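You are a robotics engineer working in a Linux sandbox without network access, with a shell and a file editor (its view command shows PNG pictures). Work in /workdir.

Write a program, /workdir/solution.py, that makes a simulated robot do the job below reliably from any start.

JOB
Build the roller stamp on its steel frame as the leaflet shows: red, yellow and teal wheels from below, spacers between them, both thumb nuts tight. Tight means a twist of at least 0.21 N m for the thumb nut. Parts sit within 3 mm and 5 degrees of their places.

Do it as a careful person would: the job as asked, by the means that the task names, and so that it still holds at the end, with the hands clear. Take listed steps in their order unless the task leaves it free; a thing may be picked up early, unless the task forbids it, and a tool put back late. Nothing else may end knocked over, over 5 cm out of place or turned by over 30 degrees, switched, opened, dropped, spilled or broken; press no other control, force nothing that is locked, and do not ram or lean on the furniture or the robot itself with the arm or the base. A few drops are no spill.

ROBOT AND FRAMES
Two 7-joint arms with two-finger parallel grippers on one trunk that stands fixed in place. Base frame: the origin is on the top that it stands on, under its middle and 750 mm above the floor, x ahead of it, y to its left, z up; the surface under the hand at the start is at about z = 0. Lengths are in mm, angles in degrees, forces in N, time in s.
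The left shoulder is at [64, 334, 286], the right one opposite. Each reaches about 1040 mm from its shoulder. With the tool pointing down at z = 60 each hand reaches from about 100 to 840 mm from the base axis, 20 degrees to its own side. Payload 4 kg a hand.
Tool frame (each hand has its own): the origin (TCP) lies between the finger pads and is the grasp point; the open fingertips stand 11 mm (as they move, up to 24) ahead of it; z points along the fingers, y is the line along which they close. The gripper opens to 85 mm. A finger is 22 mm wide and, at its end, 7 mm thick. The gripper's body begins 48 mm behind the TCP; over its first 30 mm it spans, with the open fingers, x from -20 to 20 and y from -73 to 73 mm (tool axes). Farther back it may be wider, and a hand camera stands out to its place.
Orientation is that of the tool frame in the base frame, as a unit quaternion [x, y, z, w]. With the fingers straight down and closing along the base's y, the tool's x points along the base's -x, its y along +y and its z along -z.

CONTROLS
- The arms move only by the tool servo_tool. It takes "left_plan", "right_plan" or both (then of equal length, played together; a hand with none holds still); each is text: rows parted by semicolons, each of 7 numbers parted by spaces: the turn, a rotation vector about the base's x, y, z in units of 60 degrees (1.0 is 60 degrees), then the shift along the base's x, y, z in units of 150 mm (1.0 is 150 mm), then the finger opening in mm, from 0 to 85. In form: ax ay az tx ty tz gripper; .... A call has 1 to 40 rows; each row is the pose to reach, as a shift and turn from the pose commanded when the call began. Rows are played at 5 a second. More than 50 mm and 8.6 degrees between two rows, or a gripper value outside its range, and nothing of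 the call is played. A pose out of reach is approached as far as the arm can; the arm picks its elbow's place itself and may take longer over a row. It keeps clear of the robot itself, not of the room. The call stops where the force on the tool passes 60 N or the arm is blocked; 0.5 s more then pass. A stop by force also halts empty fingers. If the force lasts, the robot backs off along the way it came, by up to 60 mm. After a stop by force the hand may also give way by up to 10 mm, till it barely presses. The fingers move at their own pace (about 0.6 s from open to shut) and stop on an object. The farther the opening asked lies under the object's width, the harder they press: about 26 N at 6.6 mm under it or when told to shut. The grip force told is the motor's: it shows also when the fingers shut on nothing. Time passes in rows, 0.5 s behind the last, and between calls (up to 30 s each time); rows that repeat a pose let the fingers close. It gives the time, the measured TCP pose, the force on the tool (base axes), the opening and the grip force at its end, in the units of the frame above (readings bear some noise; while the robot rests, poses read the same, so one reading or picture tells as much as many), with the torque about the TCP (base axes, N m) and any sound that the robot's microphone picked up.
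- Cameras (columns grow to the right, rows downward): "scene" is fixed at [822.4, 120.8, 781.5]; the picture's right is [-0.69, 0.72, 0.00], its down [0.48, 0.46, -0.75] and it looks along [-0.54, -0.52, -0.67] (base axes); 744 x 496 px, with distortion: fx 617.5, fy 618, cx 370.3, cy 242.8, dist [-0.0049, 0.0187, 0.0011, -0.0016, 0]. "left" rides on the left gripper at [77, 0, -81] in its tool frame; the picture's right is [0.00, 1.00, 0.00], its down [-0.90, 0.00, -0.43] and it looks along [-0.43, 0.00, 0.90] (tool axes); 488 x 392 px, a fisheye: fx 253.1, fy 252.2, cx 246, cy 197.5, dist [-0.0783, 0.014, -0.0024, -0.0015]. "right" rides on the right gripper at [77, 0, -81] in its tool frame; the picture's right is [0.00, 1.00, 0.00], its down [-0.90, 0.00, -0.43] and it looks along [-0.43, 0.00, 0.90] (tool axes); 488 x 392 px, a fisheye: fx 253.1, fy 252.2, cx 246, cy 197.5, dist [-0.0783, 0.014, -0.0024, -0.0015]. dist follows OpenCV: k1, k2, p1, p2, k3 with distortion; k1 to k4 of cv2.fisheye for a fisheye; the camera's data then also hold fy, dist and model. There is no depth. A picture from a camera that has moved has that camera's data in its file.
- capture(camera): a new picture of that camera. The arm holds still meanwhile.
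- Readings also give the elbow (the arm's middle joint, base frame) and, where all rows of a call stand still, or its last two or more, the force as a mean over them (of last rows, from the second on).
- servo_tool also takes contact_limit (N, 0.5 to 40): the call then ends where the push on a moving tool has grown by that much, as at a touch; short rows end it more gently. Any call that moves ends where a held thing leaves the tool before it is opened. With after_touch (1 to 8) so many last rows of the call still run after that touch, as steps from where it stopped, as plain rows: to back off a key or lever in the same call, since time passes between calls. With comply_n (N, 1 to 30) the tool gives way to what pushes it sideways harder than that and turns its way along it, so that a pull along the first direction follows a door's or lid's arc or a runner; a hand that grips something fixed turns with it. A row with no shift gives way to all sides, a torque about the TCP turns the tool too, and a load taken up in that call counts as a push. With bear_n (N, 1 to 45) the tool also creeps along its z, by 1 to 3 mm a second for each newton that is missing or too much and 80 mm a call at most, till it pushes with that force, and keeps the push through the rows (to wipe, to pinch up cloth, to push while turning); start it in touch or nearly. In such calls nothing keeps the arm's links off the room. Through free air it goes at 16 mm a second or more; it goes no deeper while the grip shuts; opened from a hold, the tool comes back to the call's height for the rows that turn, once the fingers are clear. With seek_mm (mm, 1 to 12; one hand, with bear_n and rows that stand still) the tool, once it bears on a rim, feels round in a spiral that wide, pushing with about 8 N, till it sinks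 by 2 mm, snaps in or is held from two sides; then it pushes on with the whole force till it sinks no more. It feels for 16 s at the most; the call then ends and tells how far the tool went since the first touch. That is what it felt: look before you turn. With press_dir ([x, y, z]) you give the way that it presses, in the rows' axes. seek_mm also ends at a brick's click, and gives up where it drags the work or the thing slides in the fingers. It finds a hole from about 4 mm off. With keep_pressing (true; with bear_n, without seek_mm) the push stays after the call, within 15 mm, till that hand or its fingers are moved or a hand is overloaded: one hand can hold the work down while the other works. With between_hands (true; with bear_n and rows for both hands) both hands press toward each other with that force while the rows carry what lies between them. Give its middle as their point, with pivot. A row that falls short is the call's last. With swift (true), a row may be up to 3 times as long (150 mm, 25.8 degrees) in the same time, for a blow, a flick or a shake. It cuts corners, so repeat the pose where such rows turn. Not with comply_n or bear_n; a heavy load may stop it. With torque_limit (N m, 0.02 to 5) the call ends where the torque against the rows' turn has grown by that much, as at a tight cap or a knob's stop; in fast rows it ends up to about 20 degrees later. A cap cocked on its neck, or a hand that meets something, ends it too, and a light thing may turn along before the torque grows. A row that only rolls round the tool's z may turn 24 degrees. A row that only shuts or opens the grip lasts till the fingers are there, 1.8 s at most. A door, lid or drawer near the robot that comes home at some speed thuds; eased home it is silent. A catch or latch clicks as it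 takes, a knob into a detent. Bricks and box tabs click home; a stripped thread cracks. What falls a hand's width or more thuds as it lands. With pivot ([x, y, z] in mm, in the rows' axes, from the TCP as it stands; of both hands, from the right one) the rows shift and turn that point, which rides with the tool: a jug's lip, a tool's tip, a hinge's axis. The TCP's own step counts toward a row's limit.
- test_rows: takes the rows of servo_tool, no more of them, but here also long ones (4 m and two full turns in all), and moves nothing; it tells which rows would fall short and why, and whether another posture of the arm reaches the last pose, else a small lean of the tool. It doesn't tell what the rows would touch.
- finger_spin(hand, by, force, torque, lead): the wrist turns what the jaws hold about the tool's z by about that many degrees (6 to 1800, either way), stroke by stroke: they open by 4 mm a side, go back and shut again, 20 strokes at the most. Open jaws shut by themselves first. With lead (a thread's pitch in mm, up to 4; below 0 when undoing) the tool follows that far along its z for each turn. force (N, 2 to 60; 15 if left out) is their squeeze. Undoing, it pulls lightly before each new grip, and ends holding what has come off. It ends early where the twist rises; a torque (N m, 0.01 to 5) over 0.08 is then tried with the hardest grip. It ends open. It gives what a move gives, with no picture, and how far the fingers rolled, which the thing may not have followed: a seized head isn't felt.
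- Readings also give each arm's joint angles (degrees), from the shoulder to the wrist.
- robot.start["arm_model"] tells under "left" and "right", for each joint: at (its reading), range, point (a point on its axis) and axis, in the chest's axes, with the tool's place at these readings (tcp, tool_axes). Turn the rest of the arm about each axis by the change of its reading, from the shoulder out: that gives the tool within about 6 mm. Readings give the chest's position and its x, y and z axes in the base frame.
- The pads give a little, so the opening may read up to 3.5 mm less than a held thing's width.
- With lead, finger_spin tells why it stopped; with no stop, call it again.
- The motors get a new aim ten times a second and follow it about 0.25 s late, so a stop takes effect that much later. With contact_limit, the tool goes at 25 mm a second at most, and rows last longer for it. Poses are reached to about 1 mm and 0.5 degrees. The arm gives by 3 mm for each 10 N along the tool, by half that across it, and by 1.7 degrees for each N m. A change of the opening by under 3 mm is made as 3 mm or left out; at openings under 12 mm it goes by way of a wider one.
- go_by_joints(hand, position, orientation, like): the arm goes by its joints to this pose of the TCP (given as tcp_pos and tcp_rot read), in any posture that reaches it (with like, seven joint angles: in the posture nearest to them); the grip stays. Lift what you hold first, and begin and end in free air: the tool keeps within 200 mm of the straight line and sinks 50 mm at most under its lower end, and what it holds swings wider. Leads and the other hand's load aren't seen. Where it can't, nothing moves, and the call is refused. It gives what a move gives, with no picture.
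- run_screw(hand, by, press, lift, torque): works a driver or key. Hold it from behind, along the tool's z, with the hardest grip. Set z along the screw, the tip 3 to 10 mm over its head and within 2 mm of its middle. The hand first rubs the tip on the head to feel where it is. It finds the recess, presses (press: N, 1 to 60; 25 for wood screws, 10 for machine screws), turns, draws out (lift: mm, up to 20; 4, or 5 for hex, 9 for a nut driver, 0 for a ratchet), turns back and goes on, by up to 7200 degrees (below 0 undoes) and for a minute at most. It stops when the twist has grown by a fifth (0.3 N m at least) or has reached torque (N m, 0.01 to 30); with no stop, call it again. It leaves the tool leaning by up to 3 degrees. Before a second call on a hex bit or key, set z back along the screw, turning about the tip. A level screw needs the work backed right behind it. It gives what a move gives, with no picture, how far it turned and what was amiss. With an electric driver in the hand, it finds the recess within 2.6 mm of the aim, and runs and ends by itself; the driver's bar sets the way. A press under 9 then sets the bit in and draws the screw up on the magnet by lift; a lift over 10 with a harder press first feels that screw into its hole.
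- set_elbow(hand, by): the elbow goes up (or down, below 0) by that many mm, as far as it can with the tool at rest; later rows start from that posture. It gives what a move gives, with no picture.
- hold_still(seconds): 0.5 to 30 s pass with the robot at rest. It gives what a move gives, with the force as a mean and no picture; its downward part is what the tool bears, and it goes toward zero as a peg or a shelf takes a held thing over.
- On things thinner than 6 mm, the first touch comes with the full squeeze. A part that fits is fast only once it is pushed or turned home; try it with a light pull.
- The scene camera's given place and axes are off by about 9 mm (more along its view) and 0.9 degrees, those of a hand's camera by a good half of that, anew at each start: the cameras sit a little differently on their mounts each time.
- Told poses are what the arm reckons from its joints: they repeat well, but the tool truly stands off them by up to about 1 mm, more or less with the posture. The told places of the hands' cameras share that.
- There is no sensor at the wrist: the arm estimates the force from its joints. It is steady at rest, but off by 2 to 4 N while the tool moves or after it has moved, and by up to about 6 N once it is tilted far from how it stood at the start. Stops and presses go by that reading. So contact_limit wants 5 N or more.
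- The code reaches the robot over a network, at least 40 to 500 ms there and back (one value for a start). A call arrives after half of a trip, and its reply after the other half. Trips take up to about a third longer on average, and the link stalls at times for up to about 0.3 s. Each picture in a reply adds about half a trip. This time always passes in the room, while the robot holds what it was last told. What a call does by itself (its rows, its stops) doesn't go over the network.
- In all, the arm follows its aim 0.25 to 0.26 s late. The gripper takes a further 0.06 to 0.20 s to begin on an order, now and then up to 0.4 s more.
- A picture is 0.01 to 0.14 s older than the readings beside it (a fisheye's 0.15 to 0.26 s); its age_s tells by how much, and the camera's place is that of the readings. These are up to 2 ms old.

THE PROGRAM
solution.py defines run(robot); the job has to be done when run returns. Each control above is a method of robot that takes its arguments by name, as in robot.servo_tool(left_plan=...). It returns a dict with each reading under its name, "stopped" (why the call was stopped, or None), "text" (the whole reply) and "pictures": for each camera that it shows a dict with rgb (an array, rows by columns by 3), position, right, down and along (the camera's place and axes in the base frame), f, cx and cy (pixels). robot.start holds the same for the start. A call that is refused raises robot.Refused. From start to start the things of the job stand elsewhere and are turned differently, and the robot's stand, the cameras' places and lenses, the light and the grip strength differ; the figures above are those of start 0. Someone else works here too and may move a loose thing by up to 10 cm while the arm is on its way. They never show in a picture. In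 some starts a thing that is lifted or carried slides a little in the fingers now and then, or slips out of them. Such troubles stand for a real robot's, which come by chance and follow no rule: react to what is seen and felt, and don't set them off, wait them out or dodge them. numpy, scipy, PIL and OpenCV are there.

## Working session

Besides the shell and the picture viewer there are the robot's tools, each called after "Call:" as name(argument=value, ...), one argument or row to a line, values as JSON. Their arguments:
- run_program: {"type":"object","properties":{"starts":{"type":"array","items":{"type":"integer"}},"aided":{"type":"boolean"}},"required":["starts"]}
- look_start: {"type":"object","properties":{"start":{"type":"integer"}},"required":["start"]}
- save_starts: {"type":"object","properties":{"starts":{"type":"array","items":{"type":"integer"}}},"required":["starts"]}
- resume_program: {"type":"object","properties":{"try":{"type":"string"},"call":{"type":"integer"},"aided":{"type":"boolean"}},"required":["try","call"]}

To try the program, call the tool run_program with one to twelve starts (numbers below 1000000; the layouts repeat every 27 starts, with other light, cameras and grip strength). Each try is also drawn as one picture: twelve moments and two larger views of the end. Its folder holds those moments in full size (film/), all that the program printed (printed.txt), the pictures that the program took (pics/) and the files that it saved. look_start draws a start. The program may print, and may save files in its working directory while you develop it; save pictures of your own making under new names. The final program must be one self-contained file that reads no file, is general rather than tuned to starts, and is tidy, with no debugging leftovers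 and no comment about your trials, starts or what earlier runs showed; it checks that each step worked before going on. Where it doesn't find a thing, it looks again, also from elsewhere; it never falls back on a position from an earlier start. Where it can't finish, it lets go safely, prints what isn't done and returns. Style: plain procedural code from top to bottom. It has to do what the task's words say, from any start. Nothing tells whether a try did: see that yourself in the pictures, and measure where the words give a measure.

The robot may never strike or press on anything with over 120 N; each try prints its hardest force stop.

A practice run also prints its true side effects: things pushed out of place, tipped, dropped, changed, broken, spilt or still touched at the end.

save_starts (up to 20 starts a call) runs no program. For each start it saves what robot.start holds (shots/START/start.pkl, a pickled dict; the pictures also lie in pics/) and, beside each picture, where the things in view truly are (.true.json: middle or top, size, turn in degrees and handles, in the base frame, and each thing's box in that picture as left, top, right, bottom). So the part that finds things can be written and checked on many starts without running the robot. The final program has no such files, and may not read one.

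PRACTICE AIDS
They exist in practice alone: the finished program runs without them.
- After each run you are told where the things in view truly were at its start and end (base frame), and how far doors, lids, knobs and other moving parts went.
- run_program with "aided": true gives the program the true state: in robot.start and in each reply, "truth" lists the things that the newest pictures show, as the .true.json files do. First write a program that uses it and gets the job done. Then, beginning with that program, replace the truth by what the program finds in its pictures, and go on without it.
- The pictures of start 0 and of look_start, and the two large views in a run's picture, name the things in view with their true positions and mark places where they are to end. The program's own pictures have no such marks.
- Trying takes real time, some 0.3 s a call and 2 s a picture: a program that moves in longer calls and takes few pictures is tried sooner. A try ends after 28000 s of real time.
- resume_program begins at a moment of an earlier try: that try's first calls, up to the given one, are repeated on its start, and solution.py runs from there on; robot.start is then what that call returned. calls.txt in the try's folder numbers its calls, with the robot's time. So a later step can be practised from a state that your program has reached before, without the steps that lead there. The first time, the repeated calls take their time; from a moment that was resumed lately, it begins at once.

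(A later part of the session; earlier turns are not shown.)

```bash
cd /workdir; cat parts/3_fit.py parts/4_find.py
```

```text
# ---------------------------------------------------------------- the hand cameras

MOUNTS = {'left': np.eye(4), 'right': np.eye(4)}        # how each camera sits off its told place


def view_of(picture, hand, tool, opening):
    """A picture with its camera's data and a mask of where the hand leaves the sight free."""
    told = np.eye(4)
    told[:3, :3] = Rotation.from_matrix(np.transpose([picture[k] for k in ('right', 'down', 'along')])).as_matrix()
    told[:3, 3] = picture['position']
    view = {'hand': hand, 'told': told, 'image': cv2.GaussianBlur(np.asarray(picture['rgb'], np.float32), (0, 0), 0.6),
            'bend': [*picture['dist'][::-1], 1], 'focal': np.array([picture['f'], picture['fy']]),
            'centre': np.array([picture['cx'], picture['cy']])}
    rows, columns = np.indices(view['image'].shape[:2])
    view['free'] = np.hypot(columns - picture['cx'], rows - picture['cy']) < 0.94 * picture['f']
    view['free'][:3] = view['free'][-3:] = view['free'][:, :3] = view['free'][:, -3:] = False
    return masked(view, placed(gripper_solids(opening), tool))


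def masked(view, solids):
    """The view without what these solids cover."""
    cover = np.zeros(view['free'].shape, np.uint8)
    for solid in solids:
        cv2.fillConvexPoly(cover, cv2.convexHull(np.int32(np.rint(pixels_of(view, skin_of(solid, 10))))), 1)
    return dict(view, free=view['free'] & (cv2.dilate(cover, np.ones((7, 7))) == 0))


def camera_of(view):
    return view['told'] @ MOUNTS[view['hand']]


def pixels_of(view, points):
    local = carried(inverse(camera_of(view)), points)
    across = np.hypot(local[..., 0], local[..., 1]) + 1e-9
    angle = np.arctan2(across, local[..., 2])
    bent = angle * np.polyval(view['bend'], np.minimum(angle, 1.2) ** 2)
    return local[..., :2] * (bent / across)[..., None] * view['focal'] + view['centre']


def in_sight(view, points, solids=()):
    """Which points are in the picture and not behind the fingers or the solids."""
    columns, rows = np.clip(pixels_of(view, points), 0, np.array(view['free'].shape[::-1]) - 1).astype(int).T
    seen = view['free'][rows, columns]
    seen[seen] = ~hidden(points[seen], camera_of(view)[:3, 3], solids, -0.8)
    return seen


def sampled(image, pixels):
    rows = pixels.reshape(len(pixels), -1, 2).astype(np.float32)
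    return cv2.remap(image, rows, None, cv2.INTER_LINEAR).reshape(*pixels.shape[:-1], -1)


# ---------------------------------------------------------------- fitting parts to the edges in pictures

THINGS = []     # all that is known to lie on the table: kind and pose of each
BOARDS = []     # the wooden boards under them
BUILT = []      # the steps whose parts are on the frame and count as a part of it


def form_of(thing):
    return FORMS[thing['kind']]


def solids_of(*things):
    return [solid for thing in things for solid in placed(form_of(thing)['solids'], thing['pose'])]


def skin_at(thing, pose=None):
    return carried(thing['pose'] if pose is None else pose, form_of(thing)['skin'])


def all_but(*skipped):
    return [thing for thing in THINGS if not any(thing is other for other in skipped)]


def neighbours(item, skipped=()):
    """The other things that are near enough to hide or touch this one."""
    return [thing for thing in all_but(item, *skipped) if apart(thing['pose'], item['pose']) < 190]


def visible_edges(view, item, others):
    """Points and tangents of the edges and outlines of a part that this view shows."""
    eye = carried(inverse(item['pose']), camera_of(view)[:3, 3])
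    edges, solids = form_of(item)['edges'], form_of(item)['solids']
    sight = unit(eye - edges[:, 0])
    found = [edges[np.maximum(np.sum(sight * edges[:, 2], 1), np.sum(sight * edges[:, 3], 1)) > 0.12, :2]]
    for solid in solids:
        (x, y, _), (radius, _, half) = local_to(solid, eye), solid['half']
        if solid['round'] and half > 6.5 and np.hypot(x, y) > 1.5 * radius:
            along = np.outer(np.linspace(1.5 - half, half - 1.5, int(half / 1.2)), UP)
            for angle in np.degrees(np.arctan2(y, x) + np.arccos(radius / np.hypot(x, y)) * np.array([-1, 1])):
                line = carried(solid['pose'], along + radius * heading(angle))
                found.append(np.stack([line, np.tile(solid['pose'][:3, 2], (len(line), 1))], 1))
    found = np.concatenate(found)
    found = found[in_sight(view, carried(item['pose'], found[:, 0]), others)]
    found = found[~hidden(found[:, 0], eye, solids)]
    return carried(item['pose'], found[:, 0]), found[:, 1] @ item['pose'][:3, :3].T


def edge_offsets(view, points, tangents, reach):
    """Searches across each edge: its offset in pixels, a weight for its contrast, and pixels moved per mm."""
    pixels = pixels_of(view, points)
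    slope = (pixels_of(view, points[:, None] + 0.1 * np.eye(3)) - pixels[:, None]) / 0.1
    along = unit(np.einsum('nk,nkj->nj', tangents, slope))
    across = along[:, ::-1] * [1, -1]
    steps = np.arange(-np.ceil(reach) - 1.5, np.ceil(reach) + 1.6, 0.5)
    line = pixels[:, None] + steps[:, None] * across[:, None]
    profile = sum(sampled(view['image'], line + s * along[:, None]) for s in (-1, 0, 1)) / 3
    rise = np.linalg.norm(profile[:, 4:] - profile[:, :-4], axis=2)
    middle, before, after = rise[:, 1:-1], rise[:, :-2], rise[:, 2:]
    peaks = np.sqrt(middle) * (middle >= before) * (middle >= after) * np.exp(-0.5 * (steps[3:-3] / reach) ** 2)
    best, rows = peaks.argmax(1), np.arange(len(points))
    a, b, c = before[rows, best], middle[rows, best], after[rows, best]
    offset = steps[3:-3][best] + 0.25 * np.clip((c - a) / np.maximum(2 * b - a - c, 1e-6), -1, 1)
    light = np.linalg.norm(profile[rows, best + 3], axis=1)
    contrast = (peaks[rows, best] > 0) * np.maximum(b - 2.5, 0) / (light + 40)
    return offset, contrast ** 2 / (contrast ** 2 + 0.06 ** 2), np.einsum('nj,nkj->nk', across, slope)


def fit(items, views, give, reaches=(5, 3, 2, 1.3), axes=np.eye(3), skipped=(), mounts_too=False):
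    """Moves each item onto its edges in the views, and if asked the cameras' mounts too.

    give says how far an item may be off, along and about the axes. Sets 'match' (0 to 1) and 'shown'."""
    hands = list(MOUNTS)
    spread = np.concatenate([np.tile(give, len(items)), np.tile(mounts_too * np.array([5, 5, 5, 0.8, 0.8, 0.8]), 2)])
    prior, moved = 1 / np.maximum(spread, 1e-4) ** 2, np.zeros(len(spread))
    for item in items:
        item['match'], item['shown'] = 0.0, 0
    for reach in reaches:
        terms = []
        for k, item in enumerate(items):
            others = solids_of(*neighbours(item, skipped))
            for view in views:
                points, tangents = visible_edges(view, item, others)
                if len(points) == 0:
                    continue
                offset, weight, slope = edge_offsets(view, points, tangents, reach)
                row, camera = np.zeros((len(points), len(spread))), camera_of(view)
                for slot, origin, ways in ((k, item['pose'][:3, 3], axes),
                                           (len(items) + hands.index(view['hand']), camera[:3, 3], -camera[:3, :3])):
                    row[:, 6 * slot:6 * slot + 6] = np.hstack([slope @ ways,
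                                                               np.radians(np.cross(points - origin, slope)) @ ways])
                terms.append((row, offset, weight, np.full(len(row), k)))
        if not terms:
            return
        rows, offsets, weights, owners = map(np.concatenate, zip(*terms))
        step = np.zeros(len(spread))
        for scale in np.array([1, 0.6, 0.35, 0.25, 0.25]) * max(reach, 1.8):
            trust = weights / (1 + ((offsets - rows @ step) / scale) ** 2) ** 2
            step = np.linalg.solve(rows.T @ (rows * trust[:, None]) + np.diag(prior),
                                   rows.T @ (trust * offsets) - prior * moved)
        moved += step
        agree, steps = weights * np.exp(-0.5 * ((offsets - rows @ step) / 0.7) ** 2), step.reshape(-1, 2, 3)
        for k, item in enumerate(items):
            item['pose'] = turned(shifted(item['pose'], axes @ steps[k, 0]), axes @ steps[k, 1])
            item['shown'] = int(np.sum(owners == k))
            item['match'] = np.sum(agree[owners == k]) / (item['shown'] + 5)
        for hand, (shift, turn) in zip(hands, steps[-2:]) if mounts_too else ():
            MOUNTS[hand] = MOUNTS[hand] @ pose_of(shift, turn)


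def has_colour(colours, ranges):
    hue, saturation, _ = cv2.cvtColor(colours[None].astype(np.float32), cv2.COLOR_RGB2HSV)[0].T
    low, high, least, most = np.transpose(ranges)
    return ((hue - low) % 360 <= high - low) & (saturation >= least) & (saturation <= most)


def likeness(item, views, skipped=()):
    """The share of a part's spots in sight that have its colour; those lost in glare count in part."""
    spots, others, right = carried(item['pose'], form_of(item)['spots']), solids_of(*neighbours(item, skipped)), []
    for view in views:
        seen = in_sight(view, spots, others) & ~hidden(spots, camera_of(view)[:3, 3], solids_of(item))
        if seen.any():
            colours = sampled(view['image'], pixels_of(view, spots[seen]))
            right.extend(np.maximum(has_colour(colours, form_of(item)['colours'][seen]), 0.6 * (colours.max(1) > 246)))
    return np.mean(right) if right else 0.0


# ---------------------------------------------------------------- finding parts

FLAT = (9, 9, 0, 0, 0, 9)           # how far a part may be off when it rests flat,
LOOSE = (9, 9, 5, 8, 8, 9)          # when it may lean on something,
UPRIGHT = (0, 0, 5, 0, 0, 0)        # and when it is somewhere along its post
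SURE = 0.4                          # the quality from which a part counts as seen


def edge_field(views, height, scale, area):
    """The edges' directions on a level plane, as squared complex tangents averaged over the views."""
    xs, ys = (np.arange(low, high, 4 * scale) + 1.5 * scale for low, high in area.T)
    points, total = grid(xs, ys, (height,)), np.zeros((3, 4 * len(xs), 4 * len(ys)), np.float32)
    for view in views:
        eye = camera_of(view)[:3, 3]
        seen = in_sight(view, points) & (unit(eye - points)[:, 2] > 0.5)
        if not seen.any():
            continue
        coarse = np.float32(np.column_stack([pixels_of(view, points), seen])).reshape(len(xs), len(ys), 3)
        fine = cv2.resize(coarse, None, fx=4, fy=4)
        soft = cv2.GaussianBlur(view['image'], (0, 0), 0.3 * scale * view['focal'][0] / (eye[2] - height))
        image, seen, ones = sampled(soft, fine[..., :2]), fine[..., 2] > 0.99, np.ones((1, 3))
        dx, dy = (cv2.Sobel(image, -1, k, 1 - k, ksize=1, scale=0.5) for k in (0, 1))
        xx, xy, yy, light = (cv2.transform(a * b, ones) for a, b in ((dx, dx), (dx, dy), (dy, dy), (image, image)))
        weight = seen / (xx + yy + (0.035 * (np.sqrt(light) + 40)) ** 2)
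        total += [weight * (yy - xx), weight * -2 * xy, seen]
    return total[:2] / (total[2] + 0.3)


def outline_peaks(way, views, floor, area, count):
    """Poses on this floor where the outline of a resting part stands out."""
    points, tangents = way['outline']
    radius = np.abs(points).max()
    scale = max(1.4, radius / 34)
    field, size = edge_field(views, floor + way['face'], scale, area), int(radius / scale) + 2
    yaws = [0] if np.abs(np.mean(points ** 4)) < 1 else np.arange(0, 180, np.degrees(1.6 * scale / radius))
    best, best_yaw = np.zeros(field.shape[1:], np.float32), np.zeros(field.shape[1:])
    for yaw in yaws:
        spin, kernel = np.exp(1j * np.radians(yaw)), np.zeros((2 * size + 1, 2 * size + 1), complex)
        cells = points * spin / scale
        np.add.at(kernel, (np.rint(cells.real).astype(int) + size, np.rint(cells.imag).astype(int) + size),
                  tangents * spin ** 2 / len(points))
        score = sum(cv2.filter2D(plane, -1, part, borderType=cv2.BORDER_CONSTANT)
                    for plane, part in zip(field, (kernel.real, kernel.imag)))
        best_yaw[score > best], best = yaw, np.maximum(best, score)
    peaks = np.argwhere((best > 0.12) & (best == cv2.dilate(best, np.ones((7, 7)))))
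    peaks = sorted(peaks, key=lambda cell: -best[tuple(cell)])[:count]
    return [level(*(area[0] + scale * cell), floor, best_yaw[tuple(cell)] + turn) @ way['pose']
            for cell in peaks for turn in way['turns']]


def covers(board, points, margin=0.0):
    """Which points lie over a board at this pose."""
    return np.all(np.abs(carried(inverse(board), points)[:, :2]) < FORMS['board']['solids'][0]['half'][:2] + margin, 1)


def calibrate(items, views, reaches):
    fit(items, views, FLAT, reaches, mounts_too=True)


def find_boards(views):
    """Finds the two boards as the board-sized patches with the most wood, and sets the cameras' mounts by them."""
    xs, ys = (np.arange(low - 40, high + 40, 4.0) for low, high in BENCH.T)
    points, around = grid(xs, ys, (BOARD_TOP,)), 4 * grid(np.arange(-44, 45), np.arange(-44, 45), (0,))
    wood, count = np.zeros((2, len(xs), len(ys)))
    for view in views:
        seen = in_sight(view, points).reshape(wood.shape)
        colours = sampled(view['image'], pixels_of(view, points).reshape(*wood.shape, 2)).reshape(-1, 3)
        wood += seen * (has_colour(colours, WOOD).reshape(wood.shape) - 0.4)
        count += seen
    wood = np.where(binary_fill_holes(wood > 0), 0.6, wood / (count + 0.1))
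    mounts, boards = dict(MOUNTS), []
    for _ in range(2):
        options, trials = [], []
        for yaw in range(0, 180, 2):
            kernel = covers(level(0, 0, 0, yaw), around).reshape(89, 89)
            score = cv2.filter2D(wood, -1, kernel / kernel.sum(), borderType=cv2.BORDER_CONSTANT)
            options.append((score.max(), yaw, score.argmax()))
        crosswise = [option for option in options if 50 < abs(option[1] - max(options)[1]) < 130]
        for _, yaw, cell in (max(options), max(crosswise)):
            trials.append({'kind': 'board', 'pose': level(*points[cell, :2], BOARD_TOP / 2, yaw)})
            calibrate(trials[-1:], views, (14, 12, 9, 7, 5, 3, 2))
            MOUNTS.update(mounts)
        boards.append(max(trials, key=lambda board: board['match']))
        wood[covers(boards[-1]['pose'], points).reshape(wood.shape)] = -1
    calibrate(boards, views, (14, 12, 9, 7, 5, 5, 3, 3, 2, 2))
    BOARDS[:] = [board for board in boards if board['match'] > 0.3]


def floors_at(kind, pose=None):
    """The heights on which a part may rest, anywhere or at this pose."""
    near, inside = (pose is None or any(covers(board['pose'], pose[None, :3, 3], margin)[0] for board in BOARDS)
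                    for margin in (25, -12))
    on_board = [BOARD_TOP, RAIL_TOP] if kind == 'cheek plate' else [BOARD_TOP]
    return [0.0] * (pose is None or not inside) + on_board * bool(near)


def gap_around(item, skipped=()):
    """The distance of a part from the nearest other thing; below 0 where they overlap."""
    others = [thing for thing in neighbours(item, skipped) if (item['kind'], thing['kind']) != ('cheek plate', 'rails')]
    return min([clearance(skin_at(thing), solids_of(item)) for thing in others], default=60.0)


def laid_flat(item, skipped=()):
    """The part resting flat on a floor near its pose, or None if it can't."""
    pose = item['pose']
    for way in form_of(item)['rests']:
        up = pose[:3, :3] @ way['pose'][2, :3]
        turn = turn_onto(up * np.sign(up[2]), UP)
        rise = min((floor + way['pose'][2, 3] - pose[2, 3] for floor in floors_at(item['kind'], pose)), key=abs)
        lying = dict(item, flat=True, pose=raised(turned(pose, turn), rise))
        if np.linalg.norm(turn) < 20 and abs(rise) < 9 and gap_around(lying, (item, *skipped)) > -2.5:
            return lying
    return None


def propped(item, skipped=()):
    """Whether there is something that the part could lean on: a board's edge or another thing."""
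    return gap_around(item, skipped) < 3 or any(0 < covers(b['pose'], skin_at(item), 1).mean() < 1 for b in BOARDS)


def rate(item, views, skipped=()):
    evidence = np.interp(item['shown'], (0, 40, 300), (0, 1, 1.2))
    item['quality'] = item['match'] * evidence * min(1, 0.2 + likeness(item, views, skipped))
    return item


def fitted(item, views, give, reaches, skipped=(), axes=np.eye(3)):
    """A copy of the item that is fitted to the views and rated."""
    trial, skipped = dict(item), (item, *skipped)
    fit([trial], views, give, reaches, axes, skipped)
    return rate(trial, views, skipped)


def best_of(items):
    return max(items, key=lambda item: item['quality'], default=None)


def known(kind):
    return [thing for thing in THINGS if thing['kind'] == kind]


def seat_of(step):
    return known('frame')[0]['pose'] @ pose_of((step[1], 0, step[2]))


def step_due(kind):
    """The next step to be done, if it takes a part of this kind and the frame is known."""
    return next((step for step in STEPS[len(BUILT):][:1] if step[0] == kind and known('frame')), None)


def on_post(step, views, skipped=()):
    """The most likely place of a step's part along its post."""
    poses = [raised(seat_of(step), rise) for rise in np.arange(0, step[3] - step[2] + 12, 4)]
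    trials = [fitted({'kind': step[0], 'flat': True, 'pose': pose}, views, UPRIGHT, (3,), skipped) for pose in poses]
    trials = [fitted(trial, views, UPRIGHT, (2.5, 2), skipped) for trial in (trials[0], best_of(trials))]
    return best_of([fitted(trial, views, FLAT, (2, 1.3), skipped) for trial in trials])


def refined(item, views, skipped=()):
    """A fitted copy of a resting part: flat, unless it has something to lean on and the views show that it does."""
    skipped, step = (item, *skipped), step_due(item['kind'])
    if step and apart(item['pose'], seat_of(step)) < 5:
        threaded = on_post(step, views, skipped)
        if threaded['quality'] >= SURE:
            return threaded
    leaning = fitted(dict(item, flat=False), views, LOOSE if len(views) > 1 else FLAT, (5, 4, 3, 2, 1.3), skipped)
    lying = laid_flat(leaning, skipped)
    if lying is None:
        return leaning
    lying = fitted(lying, views, FLAT, (4, 2.5, 1.3), skipped)
    leans = offset_of(lying['pose'], leaning['pose'])[1] > 2.5 and propped(leaning, skipped)
    return leaning if leans and leaning['quality'] > 1.08 * lying['quality'] else lying


def search(kind, views, area=BENCH, skipped=()):
    """The most likely part of this kind in the views that isn't one of the things known, or None."""
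    items, taken = [], solids_of(*[thing for thing in all_but(*skipped) if thing['kind'] != 'rails'])
    for way in FORMS[kind]['rests']:
        for floor in floors_at(kind):
            for pose in outline_peaks(way, views, floor, area, 12):
                item = {'kind': kind, 'pose': pose}
                if floor in floors_at(kind, pose) and clearance(pose[:3, 3] + np.outer((0, 4), UP), taken) > 0 \
                        and likeness(item, views, skipped) > 0.35:
                    items.append(fitted(item, views, FLAT, (2.5,), skipped))
    items = [refined(item, views, skipped) for item in sorted(items, key=lambda item: -item['quality'])[:4]]
    if step_due(kind):
        items.append(on_post(step_due(kind), views, skipped))
    return best_of(items)


def twin_near(item, like):
    """Of the poses in which the item looks the same, the one that is turned least against a given pose."""
    pose = item['pose']
    if form_of(item)['round']:
        axis = pose[:3, 2] * np.copysign(1, pose[:3, 2] @ like[:3, 2])
        return shifted(turned(like, turn_onto(like[:3, 2], axis)), pose[:3, 3] - like[:3, 3])
    return min((pose @ twin for twin in form_of(item)['twins']), key=lambda twin: offset_of(twin, like)[1])


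def follow(thing, views, skipped=()):
    """Looks for a known thing at its place and around it, and tells whether it is there."""
    area = np.clip(thing['pose'][:2, 3] + [[-170], [170]], BENCH[0] - 30, BENCH[1] + 30)
    seen, other = refined(thing, views, skipped), search(thing['kind'], views, area, (thing, *skipped))
    if other is not None and other['quality'] > 1.1 * seen['quality']:
        seen = other
    if seen['quality'] < SURE:
        return False
    thing.update(seen, pose=twin_near(seen, thing['pose']))
    return True


def forget(thing):
    THINGS[:] = all_but(thing)


def missing():
    return list((Counter(KIT) - Counter([step[0] for step in BUILT] + [t['kind'] for t in THINGS])).elements())


def well_shown(thing, views):
    """Whether one of the views has most of the thing in sight, from above."""
    skin = skin_at(thing)
    return any(in_sight(view, skin).mean() > 0.85 and unit(camera_of(view)[:3, 3] - skin.mean(0))[2] > 0.7
               for view in views)


def take_stock(views):
    """Checks the known things that the views show well, and looks for those that are missing."""
    for thing in list(THINGS):
        if thing['kind'] in KIT and well_shown(thing, views) and not follow(thing, views):
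            forget(thing)
    for kind in missing():
        item = search(kind, views)
        if item is not None and item['quality'] >= SURE:
            THINGS.append(item)
    for plate in known('cheek plate'):
        if not known('rails') and plate['flat'] and abs(plate['pose'][2, 3] - RAIL_TOP - 3) < 1:
            THINGS.append({'kind': 'rails', 'pose': plate['pose']})
```

```bash
cd /workdir; cat parts/5_move.py parts/6_plan.py
```

```text
# ---------------------------------------------------------------- moving the hands

OVERHEAD = 96.0     # the height from which hands and loads pass over everything on the table
RIG = {}            # the robot and its newest reply
HANDS = {hand: {'opening': 85.0, 'held': None, 'grip': None, 'shunned': []} for hand in SHOULDERS}


class Trouble(Exception):
    """A step went wrong and has to be tried again."""


class Impasse(Exception):
    """A step can't be done."""


def tool_of(hand):
    tool = pose_of(RIG['reply'][hand + '_tcp_pos'])
    tool[:3, :3] = Rotation.from_quat(RIG['reply'][hand + '_tcp_rot']).as_matrix()
    return tool


def width_of(hand):
    return RIG['reply'][hand + '_width']


def down(place, yaw, lean=0.0):
    """A tool pose with the fingers down; leaning raises the camera and points the fingers to its side."""
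    return level(*place, yaw) @ pose_of(turn=(0, 180 + lean, 0))


def control(name, **arguments):
    """Runs a control of the robot and gives the reason for which it stopped, if any."""
    try:
        RIG['reply'] = getattr(RIG['robot'], name)(**arguments)
    except RIG['robot'].Refused as refusal:
        raise Trouble(f'the robot refused a move ({refusal})')
    for hand, state in HANDS.items():
        if state['held'] is not None:
            state['held']['pose'] = tool_of(hand) @ inverse(state['grip'])
    return RIG['reply']['stopped']


def look(hand):
    picture = RIG['robot'].capture(camera=hand)['pictures'][hand]
    RIG['view'] = view_of(picture, hand, tool_of(hand), min(85, max(width_of(hand), 0)))
    return RIG['view']


def plan_of(hand, poses):
    """The rows that take a hand through the poses, as the argument of a control."""
    start, turn, rows = tool_of(hand), np.zeros(3), []
    for pose in poses:
        short = turn_between(start, pose)
        turn = min((short, short - 360 * unit(short)), key=lambda option: np.linalg.norm(option - turn))
        rows.append((*turn / 60, *(pose - start)[:3, 3] / 150, HANDS[hand]['opening']))
    return {hand + '_plan': ';'.join(' '.join(f'{number:.5f}' for number in row) for row in rows)}


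def play(hand, poses, **limit):
    """Runs a hand through the poses, and tells whether a contact limit ended that early."""
    state = HANDS[hand]
    for first in range(0, len(poses), 24):
        stopped = control('servo_tool', **plan_of(hand, poses[first:first + 24]), **limit)
        if state['held'] is not None and ('left the tool' in (stopped or '') or width_of(hand) < 3):
            state['held'] = None
            raise Trouble('a part slipped out of the fingers')
        if stopped and limit:
            return True
        if stopped:
            raise Trouble(f'the {hand} arm was stopped')
    shift, turn = offset_of(tool_of(hand), poses[-1])
    if shift > 6 or turn > 4:
        state['shunned'].append(poses[-1])
        raise Trouble(f'the {hand} arm fell short of its aim')
    return False


def set_fingers(hand, opening):
    HANDS[hand]['opening'] = opening
    play(hand, [tool_of(hand)])


def glide(hand, goal, step=30.0, **limit):
    """Moves a hand straight to a pose."""
    start = tool_of(hand)
    shift, turn = offset_of(start, goal)
    shares = np.linspace(0, 1, int(max(shift / step, turn / 7)) + 2)[1:]
    poses = [turned(shifted(start, s * (goal - start)[:3, 3]), s * turn_between(start, goal)) for s in shares]
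    return play(hand, poses + [goal] * (not limit), **limit)


def settle(hand, goal):
    """Brings a hand onto a pose as closely as the arm can."""
    for _ in range(3):
        shift, turn = offset_of(tool_of(hand), goal)
        if shift > 0.35 or turn > 0.4:
            glide(hand, goal)


def feel_to(hand, goal, force=7):
    """Moves a hand on gently till it arrives or a second touch halts it; gives the distance that is left."""
    left = offset_of(tool_of(hand), goal)[0]
    while glide(hand, goal, step=5, contact_limit=force):
        before, left = left, offset_of(tool_of(hand), goal)[0]
        if left < 1 or before - left < 3:
            break
    return offset_of(tool_of(hand), goal)[0]


def forearm_of(bearing, distance, height):
    """The forearm's axes with the elbow up, for a wrist at this place about the shoulder."""
    span = np.hypot(distance, height)
    bend = np.arccos(np.clip((span ** 2 + FOREARM ** 2 - UPPER_ARM ** 2) / (2 * span * FOREARM), -1, 1))
    pitch = 90 + np.degrees(bend - np.arctan2(height, distance))
    return level(*(distance * heading(bearing) + height * UP), bearing) @ pose_of(turn=(0, pitch, 0))


def posture_of(hand, tool):
    """Bearing, distance and height of the wrist about the shoulder, and the wrist's roll, flex and spin."""
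    x, y, height = carried(tool, (0, 0, -WRIST)) - SHOULDERS[hand]
    place = np.degrees(np.arctan2(y, x)), np.hypot(x, y), height
    turn = forearm_of(*place)[:3, :3].T @ tool[:3, :3]
    roll, flex, spin = np.degrees([np.arctan2(turn[1, 2], turn[0, 2]), np.arccos(np.clip(turn[2, 2], -1, 1)),
                                   np.arctan2(turn[2, 1], -turn[2, 0])])
    if abs(roll) > 90:
        roll, flex, spin = wrapped(roll + 180), -flex, spin + 180
    return np.array([*place, roll, flex, spin % 360])


def tool_at(hand, posture):
    roll, flex, spin = posture[3:]
    wrist = shifted(forearm_of(*posture[:3]), SHOULDERS[hand]) @ level(0, 0, 0, roll) @ pose_of(turn=(0, flex, 0))
    return wrist @ level(0, 0, WRIST, spin)


def ease_of(hand, tool):
    """How far a pose is inside the arm's limits: below 0 it is out of reach, and 1 is as good as any."""
    bearing, distance, height, roll, flex, spin = posture_of(hand, tool)
    span, side = np.hypot(distance, height), 1 if hand == 'right' else -1
    inward, across = side * bearing, side * tool[1, 3] - (470 if hand == 'left' else 90)
    ease = min(1, (span - 250) / 25, (726 - span) / 40, (75 - abs(roll)) / 40, (flex - 6) / 8, (110 - flex) / 15,
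               (158 - abs(spin - 180)) / 40, (104 - inward) / 15, (125 + inward) / 15, -across / 40)
    if ease <= 0 or any(np.all(np.less(offset_of(tool, pose), (20, 12))) for pose in HANDS[hand]['shunned']):
        return min(ease, 0)
    obstacles = COLUMNS + RIGHT_ELBOW_ROOM * (hand == 'left')
    return min(ease, (clearance(carried(tool, hand_skin(56)[::3]), obstacles) - 12) / 35)


def strain_of(ease):
    return 1 - ease + 2 * (1 - ease) ** 4


def bulk_of(hand):
    """Points on a hand and on what it holds, in the tool's axes."""
    state = HANDS[hand]
    if state['held'] is None:
        return hand_skin(int(np.clip(width_of(hand), 0, 85)))
    return np.concatenate([hand_skin(int(width_of(hand))), skin_at(state['held'], inverse(state['grip']))])


def aloft(tool, bulk):
    """The pose, raised if need be till these points of the hand pass over everything."""
    return raised(tool, max(0, OVERHEAD - carried(tool, bulk)[:, 2].min()))


def rise(hand):
    goal = aloft(tool_of(hand), bulk_of(hand))
    if offset_of(tool_of(hand), goal)[0] > 2:
        glide(hand, goal, step=20)


def path_to(hand, goal):
    """Poses that lead a raised hand round its shoulder to a goal, or to the free air above it."""
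    bulk, poses = bulk_of(hand), [tool_of(hand)]
    start, end = posture_of(hand, poses[0]), posture_of(hand, aloft(goal, bulk))
    spin = 180 + RIG['reply'][hand + '_joint angles'][6] * (1 if hand == 'left' else -1)
    start[5] = spin + wrapped(start[5] - spin)
    path = [aloft(tool_at(hand, posture), bulk) for posture in np.linspace(start, end, 250)]
    for pose, after in zip(path, path[1:]):
        shift, turn = offset_of(poses[-1], after)
        if shift > 38 or turn > 7:
            poses.append(pose)
    return poses[1:] + path[-1:]


def swing(hand, goal):
    rise(hand)
    poses = path_to(hand, goal)
    play(hand, poses + poses[-1:] * 2)


def within_reach(hand, tool, bulk):
    """Asks the robot whether it can get to this pose and raise the bulk from there; if not, the pose is shunned."""
    poses = path_to(hand, tool)[::-2][::-1] + [tool, aloft(tool, bulk)]
    try:
        reached = 'fall short' not in RIG['robot'].test_rows(**plan_of(hand, poses))['text']
    except RIG['robot'].Refused:
        return True
    if not reached:
        HANDS[hand]['shunned'].append(tool)
    return reached


def other_than(hand):
    return 'left' if hand == 'right' else 'right'


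def park(hand):
    rest_pose = down((400, 400, 250), 170) if hand == 'left' else down((250, -730, 260), 100)
    if offset_of(tool_of(hand), rest_pose)[0] > 20:
        swing(hand, rest_pose)


# ---------------------------------------------------------------- looking over the table

TOUR = {'left': [((240, -110), 0, 320), ((230, -130), 90, 280), ((210, -130), 180, 320), ((240, -300), 170, 260)],
        'right': [((240, -620), 0, 320), ((240, -620), 90, 280), ((220, -620), 180, 320), ((270, -350), 180, 260),
                  ((270, -350), 90, 300)]}


def over(point, yaw, height):
    """The tool's pose from which its camera looks down on a point from this height."""
    return down(np.array([*point[:2], height - 81]) + (76 - 0.14 * height) * heading(yaw), yaw)


def views_from(hand, tools):
    park(other_than(hand))
    rise(hand)
    set_fingers(hand, 85)
    views = []
    for tool in tools:
        swing(hand, tool)
        views.append(look(hand))
    return views


def survey(round_number=0):
    """Looks over the whole bench with both hands, each round from other sides, and takes stock."""
    views = []
    for hand, stops in TOUR.items():
        tools = [over(point, yaw + 35 * round_number, height - 25 * round_number) for point, yaw, height in stops]
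        views += views_from(hand, [tool for tool in tools if ease_of(hand, tool) > 0])
    if len(BOARDS) < 2:
        find_boards(views)
    take_stock(views)
    calibrate(BOARDS + [thing for thing in THINGS if thing.get('flat')], views, (4, 3, 3, 2, 2, 1.3, 1.3))


def look_around(point):
    """Looks at a place from three sides and takes stock there."""
    sides = [over(point, yaw, 235) for yaw in range(0, 360, 15)]
    options = {hand: [tool for tool in sides if ease_of(hand, tool) > 0.4] for hand in HANDS}
    hand = max(('right', 'left'), key=lambda hand: min(len(options[hand]), 9))
    tools = sorted(options[hand], key=lambda tool: posture_of(hand, tool)[5])
    if len(tools) < 3 or len(BOARDS) < 2:
        return survey()
    take_stock(views_from(hand, [tools[int(share * len(tools))] for share in (0.15, 0.5, 0.85)]))


# ---------------------------------------------------------------- choosing grips and places

def pinches(width, room, places, yaws=(0,), leans=(0, 10, -10, 20, -20, 30, -30, 40, 55, -35, -45), turn=(0, 0, 0)):
    """Grips on upright lines of a part turned so; a place gives the line and the height of the pads' lowest corner."""
    grips = []
    for rank, place in enumerate(places):
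        for yaw, lean in grid(yaws, leans):
            side = 1 if lean >= 0 else -1
            corner = level(*place, yaw) @ pose_of((side * 11 * (1 - abs(lean) / 80), 0, 0), (0, 180 + lean, 0))
            grips.append({'pose': inverse(pose_of(turn=turn)) @ corner @ pose_of((side * 11, 0, -finger_reach(width))),
                          'width': width, 'opening': width + room, 'cost': 0.4 * rank + max(lean / 25, -lean / 15)})
    return grips


MILD = (0, 15, -15, 30, -30)
GRIPS = {
    **{colour + ' wheel': pinches(52, 18, [(0, 0, -4.5)]) for colour in ('red', 'yellow', 'teal')},
    'spacer': pinches(24, 18, [(0, 0, -3)]),
    'ink roller': pinches(28, 18, [(0, 0, 6.5)]) + pinches(28, 18, [(0, 0, -9)], (90,), MILD, ON_ITS_SIDE),
    'thumb nut': pinches(29, 18, [(0, 0, -5)]),
    'cheek plate': pinches(48, 20, [(0, 0, -6), (18, 0, -6), (0, 0, -1.7)], (0, 180), MILD),
    'handle': pinches(28, 20, [(12, 0, 6.5)], (0, 180), MILD)
    + pinches(64, 12, [(0, 0, 11.5)], (90, 270), (55, -35, -45))
    + pinches(54, 14, [(10, 0, -2), (10, 0, 4)], (0, 180), MILD, ON_ITS_SIDE),
    'frame': pinches(8, 18, [(PIN, 0, 44), (STUD, 0, 56), (STUD, 0, 67)], range(0, 360, 30), MILD),
}
HOLDS = pinches(26, 28, [(123, 0, 18)], leans=(65, 58))     # on the built-in handle, in the frame's axes
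WORKROOM = [box((37, 0, 45), (135, 58, 45))]        # what has to be free around the frame, in its axes


def room_at(tool, opening, solids):
    """The gap between a hand at this pose and the solids; below 0 also if it meets the table or a board."""
    points = carried(tool, hand_skin(int(opening)))
    low = points[points[:, 2] < OVERHEAD]
    on_board = np.any([covers(board['pose'], low, 2) for board in BOARDS] + [np.zeros(len(low), bool)], 0)
    if np.any(low[:, 2] < 0.7 + BOARD_TOP * on_board):
        return -1.0
    return clearance(low, solids)


def loaded(grip, part):
    """Points on a hand and on a part in this grip, in the tool's axes."""
    return np.concatenate([hand_skin(grip['width']), skin_at(part, inverse(grip['pose']))])


def cost_to_pick(hand, grip, part, pose, ignored=()):
    """What speaks against taking a part that lies at this pose with this grip; infinite if it can't be done."""
    tool, others = pose @ grip['pose'], solids_of(*all_but(part, *ignored))
    ease = ease_of(hand, tool)
    if ease > 0:
        ease = min(ease, ease_of(hand, aloft(tool, loaded(grip, part))))
    if ease <= 0 or tool[2, 2] > -0.4 or room_at(tool, grip['width'], others) < 2:
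        return np.inf
    own = placed(form_of(part)['solids'], pose)
    room = min(room_at(tool, grip['opening'], others), room_at(raised(tool, 15), grip['opening'], others),
               4 * room_at(tool, grip['opening'], own))
    return np.inf if room < 3 else strain_of(ease) + max(0, 1 - room / 14) + max(0, -tool[2, 0]) * 2


def release_height(tool, width, part, most):
    """How far above its place a part has to be let go for the hand to stay clear, or None if that is too far."""
    others = solids_of(*all_but(part))
    for height in (0, 1, 2, 4, 6, 9, 12, 15):
        if height <= most and all(room_at(raised(tool, height + up), width + wider, others) > 2.2
                                  for up, wider in ((0, 10), (0, 0), (15, 10))):
            return height
    return None


def cost_to_place(hand, grip, part, pose, most):
    """What speaks against setting a part at this pose with this grip, from so high above it at the most."""
    tool = pose @ grip['pose']
    ease = ease_of(hand, tool)
    if ease > 0:
        ease = min(ease, ease_of(hand, aloft(tool, loaded(grip, part))))
    height = release_height(tool, grip['width'], part, most) if ease > 0 and tool[2, 2] < -0.5 else None
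    if height is None:
        return np.inf
    room = room_at(raised(tool, height + 6), grip['width'] + 10, solids_of(*all_but(part)))
    return strain_of(ease) + height / 20 + max(0, 1 - room / 8) + max(0, -tool[2, 0]) * 2


def cheapest(cost_of, pose, part):
    """The lowest cost among the poses in which a part looks as it does at this one, and that pose."""
    return min(((cost_of(pose @ twin), pose @ twin) for twin in form_of(part)['twins']), key=lambda pair: pair[0])


def ways_to_pick(part, pose, ignored=()):
    """Yields each hand and grip that can take a part at this pose, the simplest grips first."""
    for grip in sorted(GRIPS[part['kind']], key=lambda grip: grip['cost']):
        for hand in ('right', 'left'):
            cost, start = cheapest(lambda twin: cost_to_pick(hand, grip, part, twin, ignored), pose, part)
            if cost < np.inf:
                yield {'hand': hand, 'grip': grip, 'start': start, 'cost': grip['cost'] + cost}


def best_move(part, picks, goal, most):
    """Of the ways to pick a part, the best that can also set it at the goal, or None."""
    best = {'cost': np.inf}
    for pick in picks:
        if pick['grip']['cost'] + 0.5 >= best['cost']:
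            break
        if pick['cost'] < best['cost']:
            cost, end = cheapest(lambda twin: cost_to_place(pick['hand'], pick['grip'], part, twin, most), goal, part)
            best = min(best, dict(pick, goal=end, cost=pick['cost'] + cost), key=lambda move: move['cost'])
    return best if best['cost'] < np.inf else None


def workroom():
    return placed(WORKROOM, RIG['site']) if 'site' in RIG else []


def free_spots(part, way):
    """Poses in which a part rests in this way on free, even ground, the roomiest and nearest first."""
    shape, spots = form_of(part), []
    solids = solids_of(*all_but(part)) + workroom() + COLUMNS
    yaws = [0] if shape['round'] and way is shape['rests'][0] else range(0, 360, 30)
    for x, y, yaw in grid(np.arange(150, 370, 24), np.arange(-760, 40, 24), yaws):
        pose = level(x, y, 0, yaw) @ way['pose']
        skin = carried(pose, shape['skin'][::3])
        on_board = any(covers(board['pose'], skin, -5).all() for board in BOARDS)
        even = on_board or not any(covers(board['pose'], skin, 8).any() for board in BOARDS)
        if even and skin[:, 0].max() < BENCH[1, 0] - 30:
            room = clearance(skin + on_board * BOARD_TOP * UP, solids)
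            if room > 16:
                cramped = max(0, 290 - np.hypot(*(pose[:2, 3] - SHOULDERS['right'][:2])))
                cost = apart(pose, part['pose']) / 8 - min(room, 50) + abs(x - 270) / 6 + cramped / 2
                spots.append((cost, raised(pose, on_board * BOARD_TOP)))
    return [pose for _, pose in sorted(spots, key=lambda spot: spot[0])]


def move_home(part, pose, seat):
    """The best move of a part from this pose onto its post, with a grip that is sure enough for that; or None."""
    picks = takewhile(lambda pick: pick['grip']['cost'] <= 2, ways_to_pick(part, pose))
    return best_move(part, picks, seat, 15)


def move_to_spot(part, picks, spots, count, onward=lambda spot: {'cost': 0}):
    """The best of the first so many moves to one of the spots, together with the move onward from there; or None."""
    moves = []
    for spot in spots if picks else ():
        move = best_move(part, picks, spot, 1)
        after = move and onward(spot)
        if after:
            moves.append(dict(move, cost=move['cost'] + after['cost'] + 0.02 * len(moves)))
        if len(moves) == count:
            break
    return min(moves, key=lambda move: move['cost'], default=None)


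def move_aside(part, picks, seat=None):
    """A move that stands a part on a free spot from which it gets to its seat, or lays it where it can be stood up."""
    standing, *lying = (free_spots(part, way)[:150] for way in form_of(part)['rests'])

    def home_from(spot):
        return move_home(part, spot, seat) if seat is not None else {'cost': 0}

    def upright_from(spot):
        return move_to_spot(part, list(ways_to_pick(part, spot)), standing[:40], 10)

    moves = [move_to_spot(part, picks, standing, 16, home_from)]
    if lying and (moves[0] is None or moves[0]['cost'] > 5.5):
        moves.append(move_to_spot(part, picks, lying[0], 12, upright_from))
    return min(filter(None, moves), key=lambda move: move['cost'], default=None)


def in_the_way(site):
    room = placed(WORKROOM, site)
    return [thing for thing in all_but(*known('frame'), *known('rails')) if clearance(skin_at(thing), room) < 0]


def choose_site():
    """Where to build: on the bare table in reach of both hands, with few things to clear away."""
    options = []
    for x, y, yaw in grid(np.arange(325, 366, 10), np.arange(-420, -279, 7), np.arange(60, 121, 10)):
        site = level(x, y, 0, yaw)
        base = carried(site, grid(np.linspace(-72, 72, 9), (-24, 24), (0,)))
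        axle = down(carried(site, (AXLE, 0, 30)), 180)
        if ease_of('right', axle) > 0.35 and not any(covers(board['pose'], base, 9).any() for board in BOARDS):
            blockers = sum(30 if thing['kind'] in GRIPS else 500 for thing in in_the_way(site))
            options.append((blockers + abs(x - 325) + abs(y + 340) / 2 + abs(yaw - 90) * 1.2, len(options), site))
    if not options:
        raise Trouble('there is no room to build')
    return min(options)[2]
```

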